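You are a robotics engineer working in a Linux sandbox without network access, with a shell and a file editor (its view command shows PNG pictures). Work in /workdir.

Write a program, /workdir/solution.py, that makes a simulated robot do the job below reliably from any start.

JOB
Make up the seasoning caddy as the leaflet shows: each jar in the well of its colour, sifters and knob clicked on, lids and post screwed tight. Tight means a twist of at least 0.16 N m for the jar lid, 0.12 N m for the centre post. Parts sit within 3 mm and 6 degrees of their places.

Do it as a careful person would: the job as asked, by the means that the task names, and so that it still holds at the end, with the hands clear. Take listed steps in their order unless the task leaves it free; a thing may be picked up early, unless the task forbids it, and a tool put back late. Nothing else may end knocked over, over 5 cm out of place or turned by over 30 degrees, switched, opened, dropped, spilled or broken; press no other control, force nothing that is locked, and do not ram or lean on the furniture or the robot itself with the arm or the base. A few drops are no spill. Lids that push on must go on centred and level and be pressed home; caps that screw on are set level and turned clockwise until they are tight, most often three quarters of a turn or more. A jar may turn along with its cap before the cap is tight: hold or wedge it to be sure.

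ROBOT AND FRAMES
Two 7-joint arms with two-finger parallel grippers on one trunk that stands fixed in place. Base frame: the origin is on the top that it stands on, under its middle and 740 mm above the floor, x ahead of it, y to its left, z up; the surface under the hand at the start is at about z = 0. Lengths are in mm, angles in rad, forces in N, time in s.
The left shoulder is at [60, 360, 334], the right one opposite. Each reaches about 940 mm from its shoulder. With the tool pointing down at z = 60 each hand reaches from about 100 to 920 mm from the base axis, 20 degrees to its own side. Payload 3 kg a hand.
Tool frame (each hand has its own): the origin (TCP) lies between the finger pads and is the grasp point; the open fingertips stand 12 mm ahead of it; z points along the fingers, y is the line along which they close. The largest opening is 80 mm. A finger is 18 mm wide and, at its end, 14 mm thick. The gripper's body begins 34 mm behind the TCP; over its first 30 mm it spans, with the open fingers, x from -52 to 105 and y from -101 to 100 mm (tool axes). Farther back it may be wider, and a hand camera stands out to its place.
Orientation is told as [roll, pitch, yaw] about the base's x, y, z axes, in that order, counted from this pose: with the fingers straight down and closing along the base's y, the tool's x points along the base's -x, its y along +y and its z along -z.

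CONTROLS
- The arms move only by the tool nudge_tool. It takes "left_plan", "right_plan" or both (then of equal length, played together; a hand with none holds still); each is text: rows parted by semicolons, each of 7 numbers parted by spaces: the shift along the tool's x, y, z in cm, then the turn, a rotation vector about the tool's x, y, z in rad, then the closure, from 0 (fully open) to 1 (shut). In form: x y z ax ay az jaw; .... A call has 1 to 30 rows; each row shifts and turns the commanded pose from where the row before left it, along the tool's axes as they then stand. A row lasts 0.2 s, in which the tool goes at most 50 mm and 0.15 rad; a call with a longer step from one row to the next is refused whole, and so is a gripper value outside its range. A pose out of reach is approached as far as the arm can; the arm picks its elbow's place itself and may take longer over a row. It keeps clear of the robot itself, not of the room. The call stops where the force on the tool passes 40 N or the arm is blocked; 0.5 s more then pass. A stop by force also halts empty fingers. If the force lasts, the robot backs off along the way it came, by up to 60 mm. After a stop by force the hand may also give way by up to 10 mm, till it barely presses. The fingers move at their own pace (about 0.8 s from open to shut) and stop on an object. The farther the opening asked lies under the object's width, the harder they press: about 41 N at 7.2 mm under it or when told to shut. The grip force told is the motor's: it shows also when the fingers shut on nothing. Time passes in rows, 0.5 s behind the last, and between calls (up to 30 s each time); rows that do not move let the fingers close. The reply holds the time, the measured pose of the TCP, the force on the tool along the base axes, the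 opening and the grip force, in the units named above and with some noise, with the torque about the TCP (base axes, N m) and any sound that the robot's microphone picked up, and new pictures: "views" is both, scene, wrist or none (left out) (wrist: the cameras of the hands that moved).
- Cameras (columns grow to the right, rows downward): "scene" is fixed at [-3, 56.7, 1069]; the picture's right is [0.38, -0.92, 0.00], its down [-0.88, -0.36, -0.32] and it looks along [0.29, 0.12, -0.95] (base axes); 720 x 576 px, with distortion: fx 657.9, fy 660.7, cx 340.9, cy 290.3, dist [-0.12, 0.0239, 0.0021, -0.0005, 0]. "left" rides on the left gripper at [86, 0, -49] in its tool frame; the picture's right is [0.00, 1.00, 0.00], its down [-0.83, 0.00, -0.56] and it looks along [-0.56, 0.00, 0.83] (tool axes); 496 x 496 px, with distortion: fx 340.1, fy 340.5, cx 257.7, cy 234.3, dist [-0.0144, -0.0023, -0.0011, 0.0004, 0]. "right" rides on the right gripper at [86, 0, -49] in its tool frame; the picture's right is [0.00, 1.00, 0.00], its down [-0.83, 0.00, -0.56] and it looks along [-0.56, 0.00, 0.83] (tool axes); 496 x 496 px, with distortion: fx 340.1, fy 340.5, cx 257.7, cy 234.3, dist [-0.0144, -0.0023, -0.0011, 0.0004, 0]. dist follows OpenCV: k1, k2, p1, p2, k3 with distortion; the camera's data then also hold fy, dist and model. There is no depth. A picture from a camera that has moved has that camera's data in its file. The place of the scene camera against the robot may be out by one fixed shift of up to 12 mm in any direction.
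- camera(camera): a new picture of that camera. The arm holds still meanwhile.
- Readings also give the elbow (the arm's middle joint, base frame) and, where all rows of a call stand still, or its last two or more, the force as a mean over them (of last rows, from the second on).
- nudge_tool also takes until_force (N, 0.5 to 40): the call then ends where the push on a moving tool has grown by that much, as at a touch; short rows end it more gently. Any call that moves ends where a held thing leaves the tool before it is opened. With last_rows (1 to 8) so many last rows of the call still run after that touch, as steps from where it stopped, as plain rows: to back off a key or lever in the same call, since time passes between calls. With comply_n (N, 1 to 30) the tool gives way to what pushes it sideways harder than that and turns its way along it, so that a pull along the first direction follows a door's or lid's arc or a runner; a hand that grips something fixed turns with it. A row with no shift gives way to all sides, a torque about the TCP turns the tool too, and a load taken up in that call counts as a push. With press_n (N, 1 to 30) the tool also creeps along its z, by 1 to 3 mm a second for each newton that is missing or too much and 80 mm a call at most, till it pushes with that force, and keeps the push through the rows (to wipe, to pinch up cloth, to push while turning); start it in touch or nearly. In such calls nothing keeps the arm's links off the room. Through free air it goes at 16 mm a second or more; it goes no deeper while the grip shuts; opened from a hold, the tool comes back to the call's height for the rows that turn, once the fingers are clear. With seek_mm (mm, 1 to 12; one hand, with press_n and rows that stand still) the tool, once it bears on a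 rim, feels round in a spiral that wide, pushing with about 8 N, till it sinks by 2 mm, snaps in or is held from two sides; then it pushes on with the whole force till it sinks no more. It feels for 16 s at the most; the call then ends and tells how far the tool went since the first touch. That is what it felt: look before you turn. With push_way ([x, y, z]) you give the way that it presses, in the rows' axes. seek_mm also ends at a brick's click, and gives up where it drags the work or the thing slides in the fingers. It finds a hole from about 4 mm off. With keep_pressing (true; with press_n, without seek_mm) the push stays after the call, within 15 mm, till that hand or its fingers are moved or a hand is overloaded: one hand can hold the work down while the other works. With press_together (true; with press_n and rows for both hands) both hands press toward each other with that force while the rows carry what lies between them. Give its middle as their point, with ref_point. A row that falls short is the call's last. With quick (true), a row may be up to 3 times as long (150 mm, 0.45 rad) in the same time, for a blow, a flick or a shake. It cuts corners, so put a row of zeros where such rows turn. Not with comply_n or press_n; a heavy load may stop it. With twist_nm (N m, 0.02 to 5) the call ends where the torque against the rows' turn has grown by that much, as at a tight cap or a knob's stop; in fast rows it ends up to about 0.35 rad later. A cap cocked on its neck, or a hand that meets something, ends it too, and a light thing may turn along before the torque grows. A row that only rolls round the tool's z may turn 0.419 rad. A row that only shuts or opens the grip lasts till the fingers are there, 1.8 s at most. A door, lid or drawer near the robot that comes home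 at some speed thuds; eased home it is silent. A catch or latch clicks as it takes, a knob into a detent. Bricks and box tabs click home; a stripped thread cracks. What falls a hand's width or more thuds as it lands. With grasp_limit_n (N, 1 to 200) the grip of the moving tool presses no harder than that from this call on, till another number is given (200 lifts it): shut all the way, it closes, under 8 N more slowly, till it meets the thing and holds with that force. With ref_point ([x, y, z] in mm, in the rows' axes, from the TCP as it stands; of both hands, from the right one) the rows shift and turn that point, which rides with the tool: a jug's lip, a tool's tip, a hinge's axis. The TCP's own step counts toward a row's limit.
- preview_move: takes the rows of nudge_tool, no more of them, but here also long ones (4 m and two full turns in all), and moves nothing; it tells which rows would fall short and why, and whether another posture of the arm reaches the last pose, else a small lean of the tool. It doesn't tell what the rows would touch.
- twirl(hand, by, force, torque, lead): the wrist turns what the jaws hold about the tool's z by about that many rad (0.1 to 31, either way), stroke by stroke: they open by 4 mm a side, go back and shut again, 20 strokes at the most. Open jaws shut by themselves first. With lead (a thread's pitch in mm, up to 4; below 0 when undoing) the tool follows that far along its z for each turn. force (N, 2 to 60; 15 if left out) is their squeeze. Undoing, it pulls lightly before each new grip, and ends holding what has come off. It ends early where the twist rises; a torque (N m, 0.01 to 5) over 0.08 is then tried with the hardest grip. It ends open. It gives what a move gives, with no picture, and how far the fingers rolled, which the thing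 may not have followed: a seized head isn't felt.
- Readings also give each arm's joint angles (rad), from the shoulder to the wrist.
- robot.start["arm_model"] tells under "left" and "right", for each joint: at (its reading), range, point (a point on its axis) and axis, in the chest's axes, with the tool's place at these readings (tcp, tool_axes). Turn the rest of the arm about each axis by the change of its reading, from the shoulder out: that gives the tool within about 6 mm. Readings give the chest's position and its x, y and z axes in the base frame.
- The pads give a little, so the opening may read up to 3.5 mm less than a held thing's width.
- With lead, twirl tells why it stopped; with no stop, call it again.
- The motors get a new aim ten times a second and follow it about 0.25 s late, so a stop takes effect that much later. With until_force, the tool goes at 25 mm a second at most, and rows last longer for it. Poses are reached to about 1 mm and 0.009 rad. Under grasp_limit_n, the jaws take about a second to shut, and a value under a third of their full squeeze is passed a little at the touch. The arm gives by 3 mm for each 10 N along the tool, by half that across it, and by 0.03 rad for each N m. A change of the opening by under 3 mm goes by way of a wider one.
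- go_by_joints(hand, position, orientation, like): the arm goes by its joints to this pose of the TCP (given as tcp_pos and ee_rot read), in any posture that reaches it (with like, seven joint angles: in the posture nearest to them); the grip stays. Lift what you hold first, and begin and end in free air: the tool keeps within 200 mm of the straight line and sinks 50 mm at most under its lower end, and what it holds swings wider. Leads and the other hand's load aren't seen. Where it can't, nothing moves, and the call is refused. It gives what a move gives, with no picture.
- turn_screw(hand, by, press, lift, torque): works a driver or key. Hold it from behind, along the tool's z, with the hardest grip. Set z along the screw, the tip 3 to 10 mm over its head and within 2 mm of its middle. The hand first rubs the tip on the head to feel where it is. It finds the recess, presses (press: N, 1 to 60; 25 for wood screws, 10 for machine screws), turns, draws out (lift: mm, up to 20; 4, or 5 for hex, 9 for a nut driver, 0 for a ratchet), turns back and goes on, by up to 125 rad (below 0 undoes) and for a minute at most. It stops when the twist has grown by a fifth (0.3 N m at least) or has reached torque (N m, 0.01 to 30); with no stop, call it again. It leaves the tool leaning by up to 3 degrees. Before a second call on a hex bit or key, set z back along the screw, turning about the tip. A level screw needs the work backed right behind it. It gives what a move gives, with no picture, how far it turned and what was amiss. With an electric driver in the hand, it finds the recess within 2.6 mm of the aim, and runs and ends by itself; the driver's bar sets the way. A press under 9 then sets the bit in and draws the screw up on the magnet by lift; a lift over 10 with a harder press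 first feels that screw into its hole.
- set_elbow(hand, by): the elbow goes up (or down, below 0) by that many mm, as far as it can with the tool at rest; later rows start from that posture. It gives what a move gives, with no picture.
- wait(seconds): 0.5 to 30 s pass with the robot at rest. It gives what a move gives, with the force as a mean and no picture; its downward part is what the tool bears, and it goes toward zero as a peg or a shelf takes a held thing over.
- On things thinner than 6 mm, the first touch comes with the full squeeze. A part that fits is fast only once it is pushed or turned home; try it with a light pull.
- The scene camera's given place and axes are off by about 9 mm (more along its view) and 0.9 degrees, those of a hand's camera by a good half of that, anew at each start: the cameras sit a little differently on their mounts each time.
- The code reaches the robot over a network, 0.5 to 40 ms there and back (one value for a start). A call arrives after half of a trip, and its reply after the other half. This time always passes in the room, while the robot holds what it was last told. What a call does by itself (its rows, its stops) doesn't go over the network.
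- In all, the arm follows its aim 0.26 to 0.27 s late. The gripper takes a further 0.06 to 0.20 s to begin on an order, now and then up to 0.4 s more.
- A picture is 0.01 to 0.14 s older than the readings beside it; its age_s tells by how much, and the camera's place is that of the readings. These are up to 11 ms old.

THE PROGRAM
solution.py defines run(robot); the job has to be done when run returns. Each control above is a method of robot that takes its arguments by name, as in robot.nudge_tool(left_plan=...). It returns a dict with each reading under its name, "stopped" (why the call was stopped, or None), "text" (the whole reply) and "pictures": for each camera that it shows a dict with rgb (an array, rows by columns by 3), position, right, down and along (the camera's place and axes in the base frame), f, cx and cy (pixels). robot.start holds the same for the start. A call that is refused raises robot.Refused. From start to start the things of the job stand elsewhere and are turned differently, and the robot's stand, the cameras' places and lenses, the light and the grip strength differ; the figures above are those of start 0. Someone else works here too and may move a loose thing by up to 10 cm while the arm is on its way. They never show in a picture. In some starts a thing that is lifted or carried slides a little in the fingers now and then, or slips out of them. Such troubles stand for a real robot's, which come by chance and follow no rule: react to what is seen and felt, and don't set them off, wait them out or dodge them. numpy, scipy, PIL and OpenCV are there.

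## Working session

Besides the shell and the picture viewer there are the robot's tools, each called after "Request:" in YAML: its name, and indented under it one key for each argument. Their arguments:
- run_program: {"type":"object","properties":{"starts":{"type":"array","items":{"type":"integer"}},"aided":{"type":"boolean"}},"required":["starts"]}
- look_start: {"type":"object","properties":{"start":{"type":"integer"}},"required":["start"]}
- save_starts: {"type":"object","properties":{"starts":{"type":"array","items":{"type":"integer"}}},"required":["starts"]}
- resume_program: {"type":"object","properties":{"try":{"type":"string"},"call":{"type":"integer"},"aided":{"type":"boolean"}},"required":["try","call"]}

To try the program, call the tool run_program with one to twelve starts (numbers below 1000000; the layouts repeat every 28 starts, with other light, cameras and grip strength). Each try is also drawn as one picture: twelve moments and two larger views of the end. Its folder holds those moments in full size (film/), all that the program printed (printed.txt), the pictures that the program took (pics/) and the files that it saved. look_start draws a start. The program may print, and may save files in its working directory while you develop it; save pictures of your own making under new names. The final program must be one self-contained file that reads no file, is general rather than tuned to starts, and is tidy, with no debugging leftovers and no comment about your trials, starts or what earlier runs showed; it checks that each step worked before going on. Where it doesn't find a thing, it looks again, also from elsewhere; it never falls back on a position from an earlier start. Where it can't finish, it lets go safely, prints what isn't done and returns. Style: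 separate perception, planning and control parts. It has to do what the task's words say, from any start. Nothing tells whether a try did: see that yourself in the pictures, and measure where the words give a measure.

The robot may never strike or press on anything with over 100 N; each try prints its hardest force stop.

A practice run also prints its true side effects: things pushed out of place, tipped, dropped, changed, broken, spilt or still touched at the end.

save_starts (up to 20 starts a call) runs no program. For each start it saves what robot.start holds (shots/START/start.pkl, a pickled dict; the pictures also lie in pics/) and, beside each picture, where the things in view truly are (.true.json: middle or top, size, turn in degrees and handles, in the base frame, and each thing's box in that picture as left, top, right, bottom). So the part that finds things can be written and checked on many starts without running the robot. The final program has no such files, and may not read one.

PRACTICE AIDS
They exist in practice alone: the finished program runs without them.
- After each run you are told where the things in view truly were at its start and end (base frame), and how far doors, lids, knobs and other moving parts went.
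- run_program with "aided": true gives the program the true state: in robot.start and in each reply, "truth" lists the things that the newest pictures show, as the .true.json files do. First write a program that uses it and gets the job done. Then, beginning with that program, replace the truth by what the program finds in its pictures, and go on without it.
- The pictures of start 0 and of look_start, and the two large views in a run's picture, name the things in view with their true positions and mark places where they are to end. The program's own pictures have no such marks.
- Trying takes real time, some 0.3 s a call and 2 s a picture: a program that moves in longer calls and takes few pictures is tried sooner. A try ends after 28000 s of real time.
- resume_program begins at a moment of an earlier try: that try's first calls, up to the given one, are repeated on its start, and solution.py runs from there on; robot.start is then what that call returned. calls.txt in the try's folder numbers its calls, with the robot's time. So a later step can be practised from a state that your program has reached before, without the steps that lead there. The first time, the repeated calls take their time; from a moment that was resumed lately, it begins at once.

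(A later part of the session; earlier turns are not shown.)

```bash
cd /workdir; cat src/s2e_scene.py src/s3_arm.py
```

```text
# ======================================================================================================
# Perception: all that is known of the scene
# ======================================================================================================

NEAR_WALLS = np.array([700.0, 540.0, -1300.0])      # back, left, right: counted as walls till more table is seen
IN_FINGERS = np.diag([2.5, 0.3, 2.5, 0.015, 0.08, 0.015])


class Scene:
    """The table, the parts and the other things on it."""

    def __init__(self, robot_balls, rng):
        self.rng, self.table, self.parts = rng, TableMap(), []
        taken = (robot_balls[:, :2] + robot_balls[:, 3:]).max(0) + 20
        self.walls = self.near_walls = np.r_[np.maximum(NEAR_WALLS[:2], taken), NEAR_WALLS[2]]
        self.floor = self.table.heights()
        self.leaflets = self.clutter = np.zeros((0, 3))

    @property
    def caddy(self):
        return next((part for part in self.parts if part.name == "caddy"), None)

    def lacking(self, name):
        return NEEDED[name] - sum(part.name == name for part in self.parts)

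    def loose(self, name):
        return [part for part in self.parts if part.name == name and not part.base]

    def open_seats(self, kind):
        return [seat for seat in seats_for(kind, self.parts)
                if not any(part.name == seat.name and part.base is seat.base for part in self.parts)]

    def slack_parts(self):
        return [part for part in self.parts if part.slack]

    def points(self, without=()):
        """Points on everything that stands on the table."""
        return np.concatenate([self.leaflets, self.clutter] + [p.cloud() for p in self.parts if p not in without])

    def sights(self, views, without=()):
        balls = np.concatenate([np.zeros((0, 4))] + [part.balls() for part in self.parts if part not in without])
        return [(view, view.depth_with(balls)) for view in views]

    def floors_near(self, point):
        """The heights on which a loose part may stand about here."""
        if length(point[:2] - self.caddy.pose[:2, 3]) < self.caddy.shape.half_width:
            return [CADDY_TOP]
        return np.unique(self.table.lookup(self.floor, point[:2] + grid([-32, 0, 32], [-32, 0, 32])))

    def free_spots(self, without=()):
        """Middles of level, empty patches of the table, and how far the nearest thing is from each."""
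        (back, left, right), cells, patch = self.table.extent(), self.table.cells[:, :2], np.ones((11, 11))
        seen = ndimage.binary_erosion(ndimage.binary_closing(self.table.floors() >= 0, patch), patch)
        level = ndimage.minimum_filter(self.floor, 11) == ndimage.maximum_filter(self.floor, 11)
        inside = ((cells > [100, right + 100]) & (cells < [back - 130, left - 130])).all(1)
        spots = np.c_[cells, self.floor.ravel()][(seen & level).ravel() & inside]
        return spots, cKDTree(np.r_[self.points(without), STAND][:, :2]).query(spots[:, :2])[0]

    def move(self, part, pose):
        """Gives a part a new pose; what is mounted on it goes along."""
        motion = pose @ inverse(part.pose)
        for other in self.parts:
            if part in other.stack():
                other.pose = motion @ other.pose

    def map_table(self, views):
        """Takes the cameras' colour casts, the table's plan and its walls from these views."""
        for cached in (colour_features, background, evidence, floor_shares):
            cached.cache_clear()
        for camera in {view.camera for view in views}:
            camera.cast = colour_cast([view for view in views if view.camera is camera])
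        self.table = TableMap()
        for view in views:
            self.table.add(view, view.fixed_depth)
        self.walls = np.r_[np.maximum(self.near_walls[:2], self.table.extent()[:2]), NEAR_WALLS[2]]
        self.floor = self.table.heights()

    def map_leaflets(self, views):
        poses = find_leaflets(views, self.table.extent(), self.rng)
        self.leaflets = np.concatenate([np.zeros((0, 3))] + [leaflet_points(pose) for pose in poses])
        for view in views:
            view.fixed_depth = view.depth_with(balls_at(self.leaflets, 8))

    def map_clutter(self, views):
        self.clutter = find_clutter(self.sights(views), self.table.extent())
        self._clear_clutter(self.parts)

    def _clear_clutter(self, parts):
        """Forgets the clutter that these parts account for."""
        for part in parts:
            self.clutter = self.clutter[cKDTree(part.cloud()[:, :2]).query(self.clutter[:, :2])[0] > 24]

    def _cells(self, around, reach):
        back, left, right = self.table.extent()
        low, high = np.array([-60, right]), np.array([back, left])
        if around is not None:
            low, high = np.maximum(low, around[:2] - reach), np.minimum(high, around[:2] + reach)
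        xs, ys = (np.arange(first, max(last, first + 12), 6) for first, last in zip(low, high))
        return grid(xs, ys).reshape(len(xs), -1, 2)

    def find_caddy(self, views):
        """Looks for the caddy anywhere in these views; tells whether it is there."""
        sights, best = self.sights(views), (0.0, None)
        for spot in likely_places("caddy", sights, self._cells(None, 0), np.array([300, 0]))[:8]:
            starts = shift(np.r_[spot, 0]) @ rot_z(np.arange(36) * TURN / 36) @ inverse(well_pose("purple"))
            starts[:, 2, 3], near = 0, in_sight(np.r_[spot, 25], sights, 6)
            caddy = Part("caddy", search_caddy(starts, [(SHAPES["caddy"], np.eye(4))], near, self.rng), near)
            best = max(best, (grade(caddy, near, SLIDING, FROM_AFAR), caddy), key=lambda fit: fit[0])
        self.parts += [best[1]] if best[1] else []
        return best[1] is not None

    def refind_caddy(self, views, reach):
        """Looks for the caddy, with its jars, within `reach` of its last place; tells whether it is there."""
        caddy = self.caddy
        jars = [part for part in self.parts if part.base is caddy and part.kind == "jar"]
        members = [(part.shape, inverse(caddy.pose) @ part.pose) for part in [caddy] + jars]
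        steps = np.arange(-reach, reach + 1, 12)
        x, y, yaw = grid(steps, steps, np.linspace(-1, 1, 7) * reach / 200).T
        sights = self.sights(views, [part for part in self.parts if caddy in part.stack()])
        self.move(caddy, search_caddy(shift(np.c_[x, y, 0 * x]) @ caddy.pose @ rot_z(yaw), members, sights, self.rng))
        caddy.sights = self.sights(views, [caddy])
        fitted = Part("caddy", caddy.pose)
        value = grade(fitted, caddy.sights, SLIDING, FROM_CLOSE)
        self.move(caddy, fitted.pose)
        return value > 0

    def find(self, name, views, around=None, reach=0.0):
        """Looks for the lacking loose parts of a name, anywhere or within `reach` of a place.

        The farther from the caddy something lies, the better it has to match to count as a part of its kit.
        """
        sights, fits, lacking = self.sights(views), [], self.lacking(name)
        expected = self.caddy.middle if around is None else around
        for spot in likely_places(name, sights, self._cells(around, reach), expected)[:lacking + 9]:
            if sum(value > 0.5 for value, _ in fits) >= lacking:
                break
            value, part = identify(name, spot, sights, self.floors_near(spot), self.rng)
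            if part and not under_stand(part.middle) and not any(overlap(part, p) for p in self.parts):
                value -= max(0, length(part.middle - self.caddy.middle) - 620) / 400
                rivals = [fit for fit in fits if overlap(part, fit[1])]
                if all(value > fit[0] for fit in rivals):
                    fits = [fit for fit in fits if fit not in rivals] + [(value, part)]
        found = [part for value, part in sorted(fits, key=lambda fit: -fit[0])[:lacking] if value > 0.15]
        self.parts += found
        self._clear_clutter(found)
        return found

    def confirm(self, part, view):
        """Whether a close view shows a part about where it is believed to be; if so it refines the pose."""
        sights = self.sights([view], part.stack()[:-1] or [part])
        trial, fixed = Part(part.name, part.pose, sights), part.base or part is self.caddy
        if fixed:
            value = grade(trial, sights, SLIDING, FROM_CLOSE)
        else:
            value = settle(trial, self.floors_near(part.middle), FROM_CLOSE)
        if value < 0:
            return False
        if part.sights and length(trial.middle - part.middle) < (1.5 if fixed else 5):
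            trial.sights = sights + part.sights[:3]
            if fixed:
                grade(trial, trial.sights, SLIDING, FROM_AFAR)
            else:
                settle(trial, self.floors_near(part.middle), FROM_AFAR)
        part.sights = trial.sights
        self.move(part, trial.pose)
        return True

    def calibrate(self, views, cameras):
        """Refines how the cameras sit, together with the places of the level parts."""
        parts = [part for part in self.parts if part.stands and part.kind in ("caddy", "sifter", "lid")]
        for part in parts:
            part.sights = in_sight(part.middle, self.sights(views, [part]), 8)
        for _ in range(2):
            fit_edges({part: part.sights for part in parts}, {part: SLIDING for part in parts}, cameras)
        for part in self.parts:
            if part is not self.caddy:
                part.sights = in_sight(part.middle, self.sights(views, [part]), 5) or part.sights
                settle(part, self.floors_near(part.middle), FROM_AFAR)


def overlap(part, other):
    """Whether two fits claim the same room."""
    return other.shape.contains(place(inverse(other.pose), part.cloud()), 2).mean() > 0.1 or (
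        length(part.middle - other.middle) < 20)


def held_pose(name, pose, view, tool):
    """Where a view shows a part that was last held at this pose; both poses are in the tool frame.

    If it isn't clearly there, it may have slid down between the pads or swung round them.
    """
    axes, fits = np.kron(np.eye(2), tool[:3, :3]), []
    down = unit(-tool[2, :3] * [1, 0, 1])
    for slide, swing in product(np.arange(0, SHAPES[name].height / 3 + 4, 5), (0, 0.25, -0.25)):
        part = Part(name, tool @ rot_y(swing) @ shift(slide * down) @ pose)
        value = grade(part, [(view, view.fixed_depth)], axes @ IN_FINGERS, FROM_CLOSE)
        fits.append((value - 0.08 * bool(fits), inverse(tool) @ part.pose))
        if fits[0][0] > 0.45:
            break
    return max(fits, key=lambda fit: fit[0])[1]


# ======================================================================================================
# Planning: the arms and the room that they move in
# ======================================================================================================

JOINT_RANGE = np.array([[-2.862, 2.862], [-1.727, 1.727], [-2.862, 2.862], [0.105, 3.036],
                        [-2.862, 2.862], [-0.575, 3.124], [-3.647, 2.076]])
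USUAL_RANGE = np.array([[-2.8, 2.8], [-1.05, 1.68], [-1.5, 1.5], [0.4, 2.99],      # the arm doesn't foul itself
                        [-1.45, 1.45], [0.08, 3.08], [-3.6, 2.03]])
UPPER_ARM, FOREARM, WRIST = np.array([[82.5, 0, 316], [-82.5, 0, 384], [-88, 0, 207]])
SHOULDER = {"left": np.array([60.0, 360, 334]), "right": np.array([60.0, -360, 334])}

# Balls (x, y, z, radius) that fill each link of the right arm in its own frame, and the hand in the tool frame.
LINK_BALLS = [np.array(balls, float) for balls in (
    [(0, -80, 0, 55), (0, -30, 0, 58), (0, 0, -120, 60), (0, 0, -180, 60), (0, -35, -65, 58)],
    [(0, 30, 0, 58), (0, 80, 0, 55), (0, 35, 65, 58), (0, 0, 120, 58), (0, 0, 170, 57)],
    [(0, 0, 216, 58), (25, 15, 262, 55), (82, 60, 316, 54), (82, 20, 316, 54)],
    [(0, -20, 0, 54), (0, -60, 0, 54), (-82, 0, 100, 57), (-55, -18, 40, 56), (-82, 0, 55, 55)],
    [(0, 30, 0, 48), (0, 82, 0, 48), (0, 0, -225, 55), (0, 45, -180, 42), (0, 78, -135, 32),
     (0, 88, -95, 30), (0, 92, -55, 32)],
    [(0, -9, 0, 48), (-45, 0, 0, 45), (-88, 0, -38, 45), (-88, 0, 0, 45), (-88, 0, 35, 45),
     (-88, 0, 75, 45)])]
LINK_OF_BALL = np.concatenate([[link] * len(balls) for link, balls in enumerate(LINK_BALLS)])
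HAND_BALLS = np.concatenate([
    grid([0], np.linspace(-76, 76, 7), [-76], [28]),                    # body
    grid([-14, 14], np.linspace(-90, 90, 13), [-45], [11]),             # its front edges
    grid([-38, 38], [-22, 0, 22], [-58, -85], [15]),                    # camera bracket
    grid([0], [-62, 62], [-125], [28]),                                 # grip on the last link
    [(93, 0, -64, 19), (66, 0, -76, 13), (55, 0, -125, 28)]])           # camera and its stalk
FINGER_BALLS = np.concatenate([grid([-4, 4], [5, 9], [7], [5]), grid([-2, 2], [8], [-3], [8]),
                               [(0, 10, -14, 10), (0, 13, -26, 13)]])


def hand_balls(opening):
    finger = FINGER_BALLS + [0, opening / 2, 0, 0]
    return np.concatenate([HAND_BALLS, finger, finger * [1, -1, 1, 1]])


def ball_gap(first, second):
    """Smallest distance between two sets of balls, for each entry of their leading axes."""
    apart = length(first[..., :, None, :3] - second[..., None, :, :3])
    return (apart - first[..., :, None, 3] - second[..., None, :, 3]).min((-1, -2))


def joint_margin(joints, limits=JOINT_RANGE):
    return np.minimum(joints - limits[:, 0], limits[:, 1] - joints)


def awkwardness(joints):
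    """Cost of a posture: joints near their ends, a swung-out elbow, a twisted or stretched arm."""
    near_end = np.maximum(0, 0.3 - joint_margin(joints)) ** 2 @ [20, 20, 20, 8, 20, 20, 20]
    stretched = 12 * np.maximum(0, 1.05 - joints[..., 3]) ** 2
    return near_end + stretched + 0.6 * abs(joints[..., 2]) + 0.25 * joints[..., 4] ** 2


class Arm:
    """Kinematics of one arm.  All methods take stacks of postures or poses."""

    def __init__(self, hand):
        self.hand = hand
        self.shoulder = SHOULDER[hand]
        mirror = 1 if hand == "right" else -1
        self.sign = np.array([mirror, 1, mirror, 1, mirror, 1, mirror])
        self.link_balls = [balls * [1, mirror, 1, 1] for balls in LINK_BALLS]

    def frames(self, joints):
        angles = joints * self.sign
        frame, frames = shift(self.shoulder), []
        for index, offset in enumerate([None, None, None, UPPER_ARM, FOREARM, None, WRIST]):
            if offset is not None:
                frame = frame @ shift(offset)
            frame = frame @ (rot_y if index % 2 else rot_z)(angles[..., index])
            frames.append(frame)
        return frames

    def tool(self, joints):
        return self.frames(joints)[-1]

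    def balls(self, joints):
        """The balls of the links, and the tool's pose."""
        frames = self.frames(joints)
        return np.concatenate([carry_balls(f, b) for f, b in zip(frames, self.link_balls)], -2), frames[-1]

    def follow(self, joints, tools):
        """The postures that the robot's own least-motion control takes along a row of tool poses."""
        path, margin = [], np.minimum(joint_margin(joints) - 0.003, 0.02)
        for target in tools:
            for _ in range(3):
                frames = np.array(self.frames(joints))
                tool = frames[-1]
                axes = frames[np.arange(7), :3, [2, 1, 2, 1, 2, 1, 2]] * self.sign[:, None]
                jacobian = np.hstack([np.cross(axes, tool[:3, 3] - frames[:, :3, 3]) / 1000, axes]).T
                error = np.r_[(target[:3, 3] - tool[:3, 3]) / 1000, untwist(target @ inverse(tool))[3:]]
                joints = joints + jacobian.T @ np.linalg.solve(jacobian @ jacobian.T + 1e-5 * np.eye(6), error)
            if length(error[:3]) > 5e-4 or (joint_margin(joints) < margin).any():
                break
            path.append(joints)
        return np.array(path).reshape(-1, 7)

    def postures(self, tools, samples=96):
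        """Postures that reach the tool poses, as the pose's index and the joint angles of each."""
        last = np.linspace(*USUAL_RANGE[6], samples + 2)[1:-1] * self.sign[6]
        wrist = tools[:, None, :3, :3] @ rot_z(-last)[:, :3, :3]
        reach = tools[:, None, :3, 3] - wrist @ WRIST - self.shoulder
        upper, fore = length(UPPER_ARM), length(FOREARM)
        bend = ((reach ** 2).sum(-1) - upper ** 2 - fore ** 2) / (2 * upper * fore)
        index, sample = np.nonzero(abs(bend) < 1)
        wrist, reach, t7 = wrist[index, sample], reach[index, sample], last[sample]
        t4 = np.arctan2(82.5, 316) + np.arctan2(82.5, 384) + np.arccos(bend[index, sample])
        from_forearm = FOREARM + rot_y(-t4)[:, :3, :3] @ UPPER_ARM
        from_wrist = np.einsum("nji,nj->ni", wrist, reach)
        sine = -from_wrist[:, 1] / from_forearm[:, 0]
        t5 = np.arcsin(np.clip(sine, -1, 1))
        t6 = (np.arctan2(from_forearm[:, 0] * np.cos(t5), from_forearm[:, 2])
              - np.arctan2(from_wrist[:, 0], from_wrist[:, 2]))
        t6 = wrap(t6 - 1.27) + 1.27
        arm = wrist @ (rot_y(-t6) @ rot_z(-t5) @ rot_y(-t4))[:, :3, :3]
        way = np.where(arm[:, 2, 0] < 0, 1, -1)         # whether the upper arm leans forwards or backwards
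        t1, t3 = np.arctan2(way * arm[:, 1, 2], way * arm[:, 0, 2]), np.arctan2(way * arm[:, 2, 1], abs(arm[:, 2, 0]))
        t2 = way * np.arccos(np.clip(arm[:, 2, 2], -1, 1))
        joints = np.stack([t1, t2, t3, t4, t5, t6, t7], 1) * self.sign
        good = (abs(sine) <= 1) & (joint_margin(joints, USUAL_RANGE).min(1) > 0)
        return index[good], joints[good]


ARMS = {hand: Arm(hand) for hand in HANDS}


def other_hand(hand):
    return HANDS[1 - HANDS.index(hand)]


def stand_points():
    """Points on the robot's fixed parts: the feet of the arms, and the mast with its bracket."""
    angle = np.linspace(0, TURN, 80, endpoint=False)
    cos, sin = np.cos(angle), np.sin(angle)
    feet, mast = [], []
    for z in np.arange(0, 221, 10):
        front, back, side = (np.interp(z, [10, 20, 70, 140], sizes)
                             for sizes in ([74, 68, 63, 58], [156, 135, 125, 60], [84, 72, 66, 58]))
        ring = np.c_[np.where(cos > 0, front, back) * cos, side * sin * (1 + 0.35 * np.maximum(0, -cos)), 0 * cos]
        feet += [ring + [*shoulder[:2], z] for shoulder in SHOULDER.values()]
    for z in np.arange(0, 1000, 10):
        radius = 54 if z < 80 else 24
        mast.append(np.c_[radius * cos - 0.28 * max(0, z - 100), radius * sin, z + 0 * cos][::4])
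    mast += [np.c_[radius * cos, radius * sin, 75 + 0 * cos][::3] for radius in (32, 43)]
    mast.append(grid(np.arange(-140, 85, 8), np.arange(-30, 31, 10), [80, 95, 110]))
    return np.concatenate(feet), np.concatenate(mast)


FEET, MAST = stand_points()
STAND = np.r_[FEET, MAST]
FEET_TREE, STAND_TREE = cKDTree(FEET), cKDTree(STAND)
BERTH = 36.0            # how far the robot's own control keeps a hand from the feet of the arms


def under_stand(point):
    return length(STAND[STAND[:, 2] < 141, :2] - point[:2]).min() < 12


class Room:
    """Everything that one arm must keep off: table, walls, things, the robot itself."""

    FAR = 45.0

    def __init__(self, hand, points, walls, other_joints, barred=()):
        self.arm, self.barred = ARMS[hand], barred
        self.things = cKDTree(np.concatenate([points, [[0, 0, -1e4]]]), balanced_tree=False)
        self.walls = walls
        self.other = None
        if other_joints is not None:
            links, tool = ARMS[other_hand(hand)].balls(other_joints)
            self.other = np.concatenate([links, carry_balls(tool, hand_balls(80)[::3] + [0, 0, 0, 8])])
            self.other[:, 3] += np.where(length(self.other[:, :2] - links[2, :2]) < 90, 18, 35)

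    def _gaps(self, tree, balls, berth=0.0):
        apart, _ = tree.query(balls[..., :3], distance_upper_bound=self.FAR + berth + balls[..., 3].max())
        return apart - balls[..., 3] - berth

    def gap(self, balls):
        """Free distance around each set of balls, the table top left aside."""
        back, left, right = self.walls
        x, y, _, radius = np.moveaxis(balls, -1, 0)
        walls = np.minimum(back - x, np.minimum(left - y, y - right)) - radius - 10
        gaps = np.minimum(self._gaps(self.things, balls), self._gaps(STAND_TREE, balls, 2))
        return np.minimum(np.minimum(gaps, walls).min(-1), self.FAR)

    def hand_gap(self, tools, opening):
        balls = carry_balls(tools, hand_balls(opening))
        above_table = (balls[..., 2] - balls[..., 3])[..., :len(HAND_BALLS)].min(-1) - BOARD
        return np.min([self.gap(balls), above_table, self._gaps(FEET_TREE, balls, BERTH).min(-1)], 0)

    def arm_gap(self, joints):
        """Free distance around the links, and between the arm, its hand and the rest of the robot."""
        links, tool = self.arm.balls(joints)
        hand = carry_balls(tool, np.r_[HAND_BALLS[::2], HAND_BALLS[-3:-2], [(0, 40, 0, 12), (0, -40, 0, 12)]])
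        column = links[..., LINK_OF_BALL <= 1, :]
        moving, outer = links[..., LINK_OF_BALL >= 2, :], links[..., LINK_OF_BALL >= 4, :]
        gaps = [self.gap(moving) - 12, (moving[..., 2] - moving[..., 3]).min(-1) - 20,
                ball_gap(outer, column) - 12, ball_gap(hand, column) - BERTH + 6,
                ball_gap(hand, links[..., (LINK_OF_BALL >= 2) & (LINK_OF_BALL <= 4), :]) + 12]
        if self.other is not None:
            gaps.append(ball_gap(np.concatenate([moving, hand], -2), self.other))
        return np.min(gaps, 0)

    def free_path(self, joints, tools, opening):
        """The postures along a row of tool poses, as far as the arm can follow it without touching anything."""
        path = self.arm.follow(joints, tools)
        if not len(path):
            return path
        gaps = np.array([self.arm_gap(np.r_[[joints], path]) + 3,
                         self.hand_gap(np.r_[[self.arm.tool(joints)], tools[:len(path)]], opening)])
        free = (gaps[:, 1:] > np.minimum(gaps[:, :1] - 1, 0)).all(0)
        return path[:np.argmin(np.r_[free, False])]

    def best_postures(self, tools, near=None, tries=3):
        """For each tool pose the least awkward posture with free links: its cost (inf if none), its angles."""
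        costs, chosen = np.full(len(tools), np.inf), np.zeros((len(tools), 7))
        index, joints = self.arm.postures(tools)
        cost = awkwardness(joints)
        if near is not None:
            cost = cost + 0.5 * abs(joints - near).max(1)
        for posture in self.barred:
            cost = cost + 15 * (abs(joints - posture).max(1) < 0.3)
        for _ in range(tries):
            if not len(index):
                break
            order = np.lexsort((cost, index))
            first = order[np.r_[True, np.diff(index[order]) > 0]]
            gap = self.arm_gap(joints[first])
            free = first[gap > 0]
            costs[index[free]] = cost[free] + np.maximum(0, 20 - gap[gap > 0]) / 20
            chosen[index] = np.where(np.isinf(costs[index])[:, None], 0, chosen[index])
            chosen[index[first]] = joints[first]
            keep = np.isinf(costs[index]) & (abs(joints - chosen[index]).max(1) > 0.35)
            index, joints, cost = index[keep], joints[keep], cost[keep]
        return costs, chosen

    def sight(self, eyes, target, skip):
        """Whether nothing stands between each eye and the target; `skip` mm round the target don't count."""
        reach = length(eyes - target)[:, None]
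        along = skip + (reach - skip) * np.linspace(0, 1, 24)
        points = target + unit(eyes - target)[:, None] * along[..., None]
        balls = np.concatenate([points, np.zeros(along.shape + (1,))], -1)
        columns = np.min([length(points[..., :2] - s[:2]).min(1) for s in SHOULDER.values()], 0)
        return (self._gaps(self.things, balls).min(1) > 10) & (self._gaps(STAND_TREE, balls).min(1) > 10) & (
            columns > 75)


class Route:
    """Finds a way through joint space that rises clear of loose things and keeps off all that is known."""

    def __init__(self, room, start, goal, opening, load, cruise, shunned, rng):
        self.room, self.opening, self.load, self.cruise, self.rng = room, opening, load, cruise, rng
        self.ends = np.array([start, goal])
        self.shunned = [joints for joints in shunned if abs(self.ends - joints).max(1).min() > 0.25]
        self.end_tools = room.arm.tool(self.ends)
        self.end_gaps, self.end_heights = self._measure(self.ends)[:2]

    def _measure(self, joints):
        tools = self.room.arm.tool(joints)
        hand = hand_balls(self.opening)
        balls = carry_balls(tools, hand if self.load is None else np.concatenate([hand, self.load]))
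        gaps = np.minimum(self.room.gap(balls), self.room.arm_gap(joints) + 12)
        gaps = np.minimum(gaps, self.room.hand_gap(tools, self.opening) + 4)
        return gaps, (balls[..., 2] - balls[..., 3]).min(-1), tools

    def _free(self, joints, margin, slope):
        """Whether each posture is free.  Near the two ends less room will do, as they have less."""
        gaps, heights, tools = self._measure(joints)
        for posture in self.shunned:
            gaps[abs(joints - posture).max(1) < 0.25] = -np.inf
        offsets = tools[:, None, :3, 3] - self.end_tools[:, :3, 3]
        gap_needed = (np.minimum(self.end_gaps, 8) - 2.5 + 0.01 * margin * length(offsets)).min(1)
        height_needed = (self.end_heights - 8 + slope * np.maximum(0, length(offsets[..., :2]) - 15)).min(1)
        return (gaps > np.minimum(gap_needed, margin)) & (heights > np.minimum(height_needed, self.cruise))

    def _leg_free(self, first, second, margin, slope):
        steps = int(abs(second - first) @ [24, 24, 14, 18, 10, 10, 5]) + 3
        return self._free(np.linspace(first, second, steps)[1:-1], margin, slope).all()

    def _above(self, end):
        """Postures straight above one end of the way."""
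        rise = np.arange(1, 9) * 35.0
        joints = self.room.arm.follow(self.ends[end], shift(rise[:, None] * UP) @ self.end_tools[end])
        joints = joints[:np.argmin(np.r_[joint_margin(joints, USUAL_RANGE).min(1) > -0.05, False])]
        enough = np.searchsorted(rise, self.cruise + 10 - self.end_heights[end])
        return [joints[i] for i in sorted({min(i, len(joints) - 1) for i in (enough, enough + 2, 7)}) if i >= 0]

    def _random(self, count):
        mix = self.rng.uniform(0, 1, (count, 1))
        joints = self.ends[0] * mix + self.ends[1] * (1 - mix)
        joints += self.rng.normal([0, -0.4, 0, -0.35, 0, 0.3, 0], [0.4, 0.3, 0.25, 0.3, 0.3, 0.3, 0.4], (count, 7))
        return np.clip(joints, USUAL_RANGE[:, 0] + 0.15, USUAL_RANGE[:, 1] - 0.15)

    def _search(self, nodes, margin, slope):
        """Shortest way from the first node to the second; legs are checked only when they are needed."""
        cost = abs(nodes[:, None] - nodes).max(-1) + 0.4
        queue, reached = [(0.0, 0.0, 0, 0)], {}
        while queue:
            _, so_far, node, before = heapq.heappop(queue)
            if node in reached or node and not self._leg_free(nodes[before], nodes[node], margin, slope):
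                continue
            reached[node] = reached.get(before, []) + [nodes[node]]
            if node == 1:
                return reached[node]
            for after in set(range(len(nodes))) - set(reached):
                total = so_far + cost[node, after]
                heapq.heappush(queue, (total + (after != 1) * cost[after, 1], total, after, node))
        return None

    def find(self):
        """The postures to go through, near enough to each other for the robot to go straight; or none."""
        above = self._above(0) + self._above(1)
        for count, margin, slope in ((0, 20, 1.2), (24, 16, 0.8), (60, 10, 0.2)):
            extra = np.array(above + list(self._random(count))).reshape(-1, 7)
            nodes = np.concatenate([self.ends, extra[self._free(extra, margin, slope)] if len(extra) else extra])
            way = self._search(nodes, margin, slope)
            if way:
                return [joints for first, second in zip(way, way[1:])
                        for joints in np.linspace(first, second, int(abs(second - first)[:6].max() / 1.1) + 2)[1:]]
        return []
```

```bash
cd /workdir; cat src/s4a_look.py src/s4b_plan.py src/s5_rig.py
```

```text
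def plan_look(room, mount, target, distance, near, opening, seen_from=(), pitches=(0, 0.3, 0.6, 0.9, 1.2),
              floor=60.0, steep=0.3):
    """Postures (best first, with costs) from which the hand's camera shows the target, if possible anew."""
    yaw, pitch = grid(np.arange(24) * TURN / 24, pitches).T
    turn = rot_z(yaw) @ rot_y(pitch) @ TOOL_DOWN
    ray = (turn @ mount)[:, :3, :3] @ unit(np.array([0, -0.06, 1]))
    eyes = target - distance * ray
    tools = shift(eyes - (turn @ mount)[:, :3, 3]) @ turn
    lowest = carry_balls(tools, hand_balls(opening)) @ [0, 0, 1, -1]
    usable = np.flatnonzero((lowest.min(1) > floor) & (room.hand_gap(tools, opening) > 22)
                            & room.sight(eyes, target, 62))
    cost, joints = room.best_postures(tools[usable], near)
    cost += steep * np.arccos(-ray[usable, 2])
    for eye in seen_from:
        cost += 6 * np.maximum(0, 0.8 - np.arccos(np.clip(ray[usable] @ unit(target - eye), -1, 1)))
    return [(cost[i], joints[i]) for i in np.argsort(cost)[:4] if np.isfinite(cost[i])]


def plan_rest(room):
    """Postures in which an arm is out of the other's way: high, drawn in, turned to its own side."""
    side = np.sign(room.arm.shoulder[1])
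    bearing = side * np.radians(np.arange(80, -21, -10))
    tools = shift(room.arm.shoulder * [1, 1, 0]) @ rot_z(bearing) @ shift([340, 0, 470]) @ TOOL_DOWN
    cost, joints = room.best_postures(tools)
    free = np.isfinite(cost) & (room.hand_gap(tools, 80) > 30)
    return list(joints[free][:3])




# ======================================================================================================
# Planning: grasps, and which part goes where next
# ======================================================================================================

WIDTH = {"jar": 43.6, "sifter": 38.0, "lid": 46.0, "post": 21.3, "knob": 37.2}          # between the pads
OPENING = {kind: width + 15 for kind, width in WIDTH.items()}
GRASP_HEIGHTS = {"jar": (70, 50, 30), "sifter": (14,), "lid": (15,), "post": (112, 80, 45), "knob": (19,)}
APPROACH, HOVER = 55.0, 42.0                # the hand comes from so far along its fingers; a load from so high
UPRIGHT_REACH = (312.0, 755.0)              # from a shoulder's axis, where the hand works well pointing down


class Grasp(NamedTuple):
    """A way to hold a part across its y axis: the TCP's height over its foot, the hand's tilt from its axis."""
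    height: float
    tilt: float

    @property
    def tool(self):
        return shift(UP * self.height) @ rot_y(self.tilt) @ TOOL_DOWN


@lru_cache
def grasps_of(name, style):
    """The grasps of a part that leave it clear of the gripper's body.

    Styles: "fitting" for its seat; "wide" and "low" to stand it up; "across" to leave it lying; "foot" if it
    is upside down.  Only a jar goes to its seat in a tilted hand.
    """
    shape, heights = SHAPES[name], GRASP_HEIGHTS[name.split()[-1]]
    heights, tilts = {
        "fitting": (heights[:1], np.arange(-2, 3) * 0.2 if shape.square else [0.0]),
        "wide": (heights[:1], np.arange(-5, 6) * 0.2),
        "low": (heights, np.arange(-8, 9) * 0.15),
        "across": (heights, [way * (np.pi / 2 + 0.3 * step) for way in (1, -1) for step in range(-3, 4)]),
        "foot": ([shape.height - heights[0]], np.pi + np.arange(-5, 6) * 0.2)}[style]
    grasps = [Grasp(*pair) for pair in product(heights, tilts)]
    return [grasp for grasp in grasps if place(inverse(grasp.tool), shape.cloud)[:, 2].min() > -31]


def fingertips(tools, opening):
    return place(tools, grid([-9, 9], np.array([-12, 0, 0, 12]) + np.array([-1, -1, 1, 1]) * opening / 2, [12]))


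def clear_of_floor(tools, part):
    """Tool poses lifted until the open fingertips stay above what the part lies on."""
    lowest = fingertips(tools, OPENING[part.kind])[..., 2].min(-1)
    return shift(np.maximum(0, max(part.cloud()[:, 2].min(), 0) + 1 - lowest)[..., None] * UP) @ tools


def straight(tool, offset, steps=4):
    """Tool poses along a shift given in base axes."""
    return shift(np.linspace(0, 1, steps + 1)[1:, None] * offset) @ tool


def beyond_reach(points, hands=HANDS):
    """By how much places lie outside the rings in which the hands work pointing down, or too near an arm's foot."""
    radii = {hand: length(points[..., :2] - SHOULDER[hand][:2]) for hand in HANDS}
    outside = np.min([np.maximum(UPRIGHT_REACH[0] - radii[h], radii[h] - UPRIGHT_REACH[1]) for h in hands], 0)
    return np.maximum(0, np.maximum(outside, 205 - np.minimum(*radii.values())))


@dataclass(eq=False)
class Hold:
    """One hand at a part that rests somewhere."""
    hand: str
    grasp: Grasp
    pose: np.ndarray            # the part's, turned by its symmetry to suit the grasp
    tool: np.ndarray
    joints: np.ndarray
    approach: np.ndarray        # the posture drawn back along the fingers
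    exit: list                  # the shifts that take the part out of its place
    hover: np.ndarray           # the posture at their end
    cost: float

    def cost_after(self, other):
        return self.cost + 0.2 * abs(self.joints - other.joints).max()


@dataclass(eq=False)
class Move:
    """A part to pick up, and where it is to go: a seat, a spot on the table, or (with no puts) the other hand."""
    part: Part
    pick: Hold
    puts: list = ()             # the holds that would do at the goal, the best first
    seat: Seat = None

    @property
    def cost(self):
        return self.pick.cost + sum(put.cost_after(self.pick) for put in self.puts[:1])


def cheapest(options):
    return min(options, key=lambda option: option.cost, default=None)


def paired(part, picks, puts, seat=None):
    moves = [Move(part, pick, sorted((put for put in puts if put.grasp == pick.grasp),
                                     key=lambda put: put.cost_after(pick)), seat) for pick in picks]
    return [move for move in moves if move.puts]


def way_out(room, joints, tool, part, cramped):
    """The shifts that free a gripped part, and the posture at their end; a cramped one may first go aside."""
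    rise = HOVER * UP
    asides = place(rot_z(np.arange(8) * TURN / 8), np.array([[55, 0, BOARD + 2]]))[:, 0] if cramped else []
    for shifts in [[rise]] + [[aside, rise] for aside in sorted(asides, key=lambda aside: aside @ tool[:3, 2])]:
        motions = np.eye(4)[None]
        for offset in shifts:
            motions = np.concatenate([motions, straight(motions[-1], offset)])
        gaps = room.gap(carry_balls(motions, part.balls()))
        if gaps.min() > min(gaps[0] - 3, 0):
            path = room.free_path(joints, motions[1:] @ tool, WIDTH[part.kind])
            if len(path) == len(motions) - 1:
                return shifts, path[-1]
    return None


class Planner:
    """Chooses holds and moves for one arm at a time; the other one waits in its rest posture."""

    def __init__(self, scene, joints_of):
        self.scene, self.joints_of = scene, joints_of
        self.rest = dict.fromkeys(HANDS)
        self.barred = {hand: [] for hand in HANDS}      # postures that have not worked out

    def room(self, hand, without=(), other_joints=None):
        other_joints = self.rest[other_hand(hand)] if other_joints is None else other_joints
        return Room(hand, self.scene.points(without), self.scene.walls, other_joints, self.barred[hand])

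    def holds(self, hand, part, grasps, without, near=None, each=2, cramped=False):
        """The best ways, `each` for every grasp, in which a hand can be at a part and take it away.

        A cramped jar may be met askew; the pads then square it up.
        """
        if length(part.middle - SHOULDER[hand]) > 1020:
            return []
        room, opening = self.room(hand, without), OPENING[part.kind]
        if part.shape.square:
            ways = grid(np.arange(4) * TURN / 4, [0, 0.3, -0.3] if cramped else [0], range(len(grasps)))
        else:
            level_y = np.arctan2(part.pose[2, 1], part.pose[2, 0])
            ways = grid(level_y + np.arange(24) * TURN / 24, [0], range(len(grasps)))
        turns, skews, indices = ways[:, 0], ways[:, 1], ways[:, 2].astype(int)
        poses = part.pose @ rot_z(turns)
        exact = poses @ rot_z(skews) @ np.array([grasp.tool for grasp in grasps])[indices]
        tools = clear_of_floor(exact, part)
        lift = (tools - exact)[:, 2, 3]
        usable = np.flatnonzero((lift < (4.5 if part.kind == "sifter" else 8)) & (tools[:, 2, 2] < -0.35))
        gaps = room.hand_gap(tools[usable, None] @ shift(-UP * np.linspace(0, APPROACH, 4)[:, None]), opening).min(1)
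        usable, gaps = usable[gaps > 1.5], gaps[gaps > 1.5]
        tips = fingertips(tools, opening)
        on_board = tips[..., 2] < self.scene.table.lookup(ndimage.maximum_filter(self.scene.floor, 3), tips)
        costs, postures = room.best_postures(tools[usable], near)
        costs += np.maximum(0, 14 - gaps) / 4 + (6 * on_board.mean(1) + lift / 4 + 5 * (1 + tools[:, 2, 2])
                                                 + 8 * abs(tools[:, 2, 1]) + 10 * abs(skews))[usable]
        found = []
        for cost, joints, i in sorted(zip(costs, postures, usable), key=lambda option: option[0]):
            grasp, tool = grasps[indices[i]], tools[i]
            if np.isfinite(cost) and sum(hold.grasp == grasp for hold in found) < each and len(found) < 16:
                back = room.free_path(joints, straight(tool, -APPROACH * tool[:3, 2]), opening)
                out = len(back) == 4 and way_out(room, joints, tool, part, cramped)
                if out:
                    found.append(Hold(hand, grasp, poses[i], tool, joints, back[-1], *out, cost + len(out[0])))
        return found

    def picks(self, hand, part, style, ignoring=(), **manner):
        without = [other for other in self.scene.parts if part in other.stack()] + list(ignoring)
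        return self.holds(hand, part, grasps_of(part.name, style), without, self.joints_of(hand), **manner)

    def seat_holds(self, hand, seat):
        return self.holds(hand, Part(seat.name, seat.pose), grasps_of(seat.name, "fitting"), seat.base.stack(), each=4)

    def direct_moves(self, part, puts, ignoring=()):
        """The moves of a level part straight to a seat; `puts` maps a hand and a seat to its holds there."""
        moves = []
        for hand in HANDS if part.stands else ():
            seats = [seat for other, seat in puts if other == hand and seat.name == part.name]
            picks = self.picks(hand, part, "fitting", ignoring, each=3) if seats else []
            moves += [move for seat in seats for move in paired(part, picks, puts[hand, seat], seat)]
        return moves

    def spots(self, part, hand, room_needed, shunned):
        """Free spots, the handiest first, where a hand may leave a part."""
        spots, room = self.scene.free_spots([part])
        cost = (beyond_reach(spots, [hand]) / 60 + beyond_reach(spots) / 20 - np.minimum(room, 110) / 40
                + length(spots - part.middle) / 500 + np.maximum(0, spots[:, 0] - 450) / 100
                + np.maximum(0, 290 - length(spots - shunned[:, None])).sum(0) / 50)
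        usable = (room > room_needed) & (beyond_reach(spots) < 30)
        chosen = []
        for spot in spots[usable][np.argsort(cost[usable])]:
            if len(chosen) < 14 and all(length(spot - other) > 90 for other in chosen):
                chosen.append(spot)
        return chosen

    def table_holds(self, hand, part, grasps, useful=lambda there: True, lying=False, shunned=()):
        """Holds that leave a part on a free spot of the table, standing or lying, where it is of use."""
        for spot in self.spots(part, hand, 95 if lying else 56, np.array([self.scene.caddy.middle, *shunned])):
            poses = shift(spot) @ rot_z(np.arange(3 if part.shape.square else 1) * np.pi / 6)
            if lying:
                laid = shift(UP * part.shape.half_width) @ rot_y(np.pi / 2) @ shift(-UP * part.shape.height / 2)
                poses = shift(spot) @ rot_z(np.arange(8) * TURN / 8) @ laid
            found = []
            for there in (Part(part.name, pose) for pose in poses):
                holds = self.holds(hand, there, grasps, [part])
                found += holds if holds and useful(there) else []
            if found:
                return found
        return []

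    def relocation(self, part, useful=lambda there: True, shunned=()):
        """A move that stands an ill-placed part on a useful spot, or is a first step to that."""
        if part.pose[2, 2] < -0.5:
            return cheapest([Move(part, pick) for hand in HANDS for pick in self.picks(hand, part, "foot")])

        def can_be_stood_up(there):
            return any(self.picks(hand, there, "wide", [part]) for hand in HANDS)

        lies = part.kind in ("jar", "post") and bool(lean(part.pose) > 0.8)
        for style, cramped in [("wide", False), ("low", True)] + [("across", True)] * lies:
            moves, lying = [], style == "across"
            for hand in HANDS:
                picks = self.picks(hand, part, style, cramped=cramped)
                if picks:
                    puts = self.table_holds(hand, part, sorted({pick.grasp for pick in picks}),
                                            can_be_stood_up if lying else useful, lying, shunned)
                    moves += paired(part, picks, puts)
            if moves:
                return cheapest(moves)
        return None

    def clearance(self, part):
        """A move that takes away a loose neighbour which keeps the hands from a part."""
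        near = [other for other in self.scene.parts if other is not part and not other.base
                and other.kind != "caddy" and length(other.middle - part.middle) < 200]
        styles = ("foot",) if part.pose[2, 2] < -0.5 else ("low", "across")

        def ways(ignoring):
            return sum(len(self.picks(*way, ignoring, cramped=True)) for way in product(HANDS, [part], styles))

        as_it_is = ways(())
        for blockers in [[other] for other in near] + [near]:
            if ways(blockers) > as_it_is:
                moves = filter(None, (self.relocation(other, shunned=[part.middle]) for other in blockers))
                return cheapest(moves)
        return None

    def next_move(self, puts):
        """The best move of a loose part towards one of these seats, or None."""
        names = {seat.name for _, seat in puts}
        parts = [part for part in self.scene.parts if part.name in names and not part.base]
        move = cheapest([move for part in parts for move in self.direct_moves(part, puts)])
        for part in parts:
            move = move or self.relocation(part, partial(self.direct_moves, puts=puts, ignoring=[part]))
        for part in parts:
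            move = move or self.clearance(part)
        return move

    def handover(self, giver, name, grasp):
        """Where the other hand can take a part that is held by its foot: the postures of giver and taker."""
        taker, opening = other_hand(giver), OPENING[name.split()[-1]]
        x, y, z, yaw, roll = grid([330, 420, 510], [-80, 0, 80], [400, 470], [-0.6, 0, 0.6], np.arange(8) * TURN / 8).T
        poses = shift(np.c_[x, y, z]) @ rot_z(yaw) @ rot_x(np.sign(SHOULDER[giver][1]) * np.pi / 2) @ rot_z(roll)
        tools = {giver: poses @ grasp, taker: poses @ rot_z(np.pi / 2) @ grasps_of(name, "fitting")[0].tool}
        rooms = {hand: Room(hand, self.scene.points(), self.scene.walls, None, self.barred[hand]) for hand in HANDS}
        costs, joints = zip(*[rooms[hand].best_postures(tools[hand]) for hand in (giver, taker)])
        for i in np.argsort(sum(costs))[:40]:
            tool, beside_giver = tools[taker][i], self.room(taker, (), joints[0][i])
            path = rooms[taker].free_path(joints[1][i], straight(tool, -90 * tool[:3, 2]), opening)
            if np.isfinite(sum(costs)[i]) and len(path) == 4 and beside_giver.arm_gap(path[-1]) > 0:
                return joints[0][i], path[-1]
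        raise Trouble(f"the hands cannot meet to turn the {name} over")

    def free_turn(self, hand, part, way):
        """How far the hand can turn about a mounted part's axis from where it is, clockwise if `way` is -1."""
        room, joints = self.room(hand, part.stack()), self.joints_of(hand)
        tools = about(part.middle, rot_z(way * np.arange(1, 31) * 0.1)) @ room.arm.tool(joints)
        return max(0.1 * len(room.free_path(joints, tools, OPENING[part.kind] + 5)) - 0.1, 0)

    def caddy_shifts(self):
        """Straight shifts of the caddy through free room that bring its middle within reach, and no shift."""
        scene, centre = self.scene, self.scene.caddy.pose[:2, 3]
        things = np.r_[scene.points([part for part in scene.parts if scene.caddy in part.stack()]), STAND]
        tree = cKDTree(np.r_[things[things[:, 2] < 120], scene.table.cells[scene.floor.ravel() > 0]][:, :2])
        shifts = grid(np.arange(-120, 121, 8), np.arange(-120, 121, 8))
        gaps = tree.query(centre + np.linspace(0, 1, 6)[:, None, None] * shifts)[0] - scene.caddy.shape.half_width
        free = gaps.min(0) > min(gaps[0, 0] - 1, 8)
        cost = beyond_reach(centre + shifts) + length(shifts) / 5 + np.maximum(0, 20 - gaps[-1]) / 2
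        return [np.zeros(3)] + [np.r_[offset, 0] for offset in shifts[free][np.argsort(cost[free])[:7:3]]]

    def caddy_move(self, seats):
        """A way to turn and shift the caddy, by a jar without a lid, so that more of these seats come in reach.

        Returns the jar, the hold on it and the motions (base frame) to go through, or None.
        """
        caddy, places = self.scene.caddy, np.array([seat.pose[:3, 3] for seat in seats])
        places = np.r_[places, [caddy.pose[:3, 3]] * 2]
        carried = [part for part in self.scene.parts if caddy in part.stack()]
        lidded = [part.stack()[-2] for part in carried if part.kind == "lid"]

        def worth(motions):
            beyond = beyond_reach(place(motions, places))
            return (beyond == 0).sum(-1) - np.minimum(beyond, 150).sum(-1) / 400

        ways = []
        for offset, way in product(self.caddy_shifts(), (1, -1)):
            turns = about(caddy.pose[:3, 3] + offset, rot_z(way * np.arange(0.1, 3.5, 0.1))) @ shift(offset)
            motions = np.concatenate([straight(np.eye(4), offset, int(length(offset) / 10) + 1), turns])
            ways.append((motions, worth(motions) - np.arange(len(motions)) / 100))
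        best, option = worth(np.eye(4)) - 0.05, None
        for hand, jar in product(HANDS, [part for part in carried if part.kind == "jar" and part not in lidded]):
            room = self.room(hand, carried)
            for hold, (motions, values) in product(self.picks(hand, jar, "fitting", each=4), ways):
                values = values - hold.cost / 30
                if values.max() > best:
                    path = room.free_path(hold.joints, motions[:values.argmax() + 1] @ hold.tool, OPENING["jar"])
                    for end in np.argsort(-values[:len(path)])[:4]:
                        tool = motions[end] @ hold.tool
                        away = room.free_path(path[end], straight(tool, -APPROACH * tool[:3, 2]), OPENING["jar"])
                        if values[end] > best and len(away) == 4:
                            best, option = values[end], (jar, hold, motions[:end + 1])
        return option


# ======================================================================================================
# Control: the robot's calls
# ======================================================================================================

class Refusal(Trouble):
    """The robot turned a call down; nothing has moved."""


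class Rig:
    """The robot's controls, with its latest readings."""

    def __init__(self, robot):
        self.robot, self.state = robot, robot.start
        self.jaw = {hand: min(max(1 - self.opening(hand) / 80, 0), 1) for hand in HANDS}
        self.sounds = []

    def tool(self, hand):
        return pose_from_reading(self.state[hand + "_tcp_pos"], self.state[hand + "_ee_rot"])

    def joints(self, hand):
        return np.array(self.state[hand + "_joint angles"])

    def opening(self, hand):
        return self.state[hand + "_opening"]

    def holds(self, hand):
        """Whether there is anything between the shut fingers."""
        return self.jaw[hand] == 1 and self.opening(hand) > 8

    def grips(self, hand, kind):
        """Whether the shut fingers are as far apart as a part of this kind is wide."""
        return self.holds(hand) and abs(self.opening(hand) - WIDTH[kind]) < 3.5

    def distance(self, hand, tool):
        """How far the tool is from a pose; a turn counts as it shows 50 mm from the TCP."""
        return max(length((self.tool(hand) - tool)[:3, 3]), 50 * angle_between(self.tool(hand), tool))

    def balls(self, hand):
        """Balls that fill an arm, its hand and its fingers."""
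        return np.concatenate([ARMS[hand].balls(self.joints(hand))[0],
                               carry_balls(self.tool(hand), hand_balls(self.opening(hand)))])

    def _call(self, control, **arguments):
        try:
            reply = getattr(self.robot, control)(**arguments)
        except self.robot.Refused as refusal:
            raise Refusal(f"{control} was refused: {refusal}") from None
        if "left_tcp_pos" in reply:
            self.state = reply
        if reply.get("heard"):
            self.sounds.append(str(reply["heard"]))
        return reply

    def picture(self, hand):
        return self._call("camera", camera=hand)["pictures"][hand]

    def wait(self):
        self._call("wait", seconds=1.0)

    def glide(self, hand, joints, tool=None):
        """Goes by the joints to a posture, or to a tool pose in the posture nearest to it."""
        tool = ARMS[hand].tool(joints) if tool is None else tool
        reply = self._call("go_by_joints", hand=hand, position=tool[:3, 3].tolist(),
                           orientation=angles_of(tool).tolist(), like=np.asarray(joints).tolist())
        if reply["stopped"] or self.distance(hand, tool) > 6:
            raise Trouble(f"the {hand} arm did not arrive: {reply['stopped']}")

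    def trim(self, hand, tool, within=0.6):
        """Goes a short way to a tool pose; by the joints, which is the more exact, if the robot will."""
        try:
            for _ in range(2):
                if self.distance(hand, tool) > within:
                    self.glide(hand, self.joints(hand), tool)
        except Refusal:
            if self.sweep(hand, [(tool, 3)], until_force=8):
                raise Trouble(f"the {hand} hand met something") from None

    def nudge(self, hand, steps, **options):
        """Plays steps (poses relative to the tool), in as few calls as may be; tells whether one was stopped."""
        rows = [" ".join(f"{number:.5f}" for number in (*(untwist(step) / [10, 10, 10, 1, 1, 1]), self.jaw[hand]))
                for step in steps]
        for first in range(0, len(rows), 30):
            reply = self._call("nudge_tool", **{hand + "_plan": "; ".join(rows[first:first + 30])}, **options)
            if reply["stopped"]:
                return True
        return False

    def sweep(self, hand, legs, **options):
        """Goes straight from pose to pose; each comes with its pace in mm per row."""
        here, steps = self.tool(hand), []
        for goal, pace in legs:
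            change = untwist(inverse(here) @ goal)
            rows = int(max(length(change[:3]) / pace, length(change[3:]) / min(pace / 100, 0.14))) + 1
            between = twist(np.linspace(0, 1, rows + 1)[:, None] * change)
            here, steps = goal, steps + list(inverse(between[:-1]) @ between[1:])
        stopped = self.nudge(hand, steps, **options)
        if not stopped and self.distance(hand, here) > 10:
            raise Trouble(f"the {hand} arm fell short of its aim")
        return stopped

    def slide(self, hand, offset, pace=12.0, **options):
        """Shifts the tool by an offset given in base axes."""
        return self.sweep(hand, [(shift(offset) @ self.tool(hand), pace)], **options)

    def turn(self, hand, centre, angle, pace, **options):
        """Turns the tool about the upright line through a point, by `pace` rad per row."""
        rows, tool = int(np.ceil(abs(angle) / pace - 1e-6)), self.tool(hand)
        return self.nudge(hand, [inverse(tool) @ about(centre, rot_z(angle / rows)) @ tool] * rows, **options)

    def roll(self, hand, angle):
        """Turns the tool briskly about its own axis."""
        rows = int(abs(angle) / 0.38) + 1
        self.nudge(hand, [rot_z(angle / rows)] * rows)

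    def press(self, hand, force, **options):
        """Pushes straight down with a force."""
        self.nudge(hand, [np.eye(4)] * 3, press_n=force, push_way=(-self.tool(hand)[2, :3]).tolist(), **options)

    def set_opening(self, hand, opening):
        jaw = min(max(1 - opening / 80, 0), 1)
        if jaw != self.jaw[hand] or opening and abs(self.opening(hand) - opening) > 3:
            self.jaw[hand] = jaw
            self.nudge(hand, [np.eye(4)])
```

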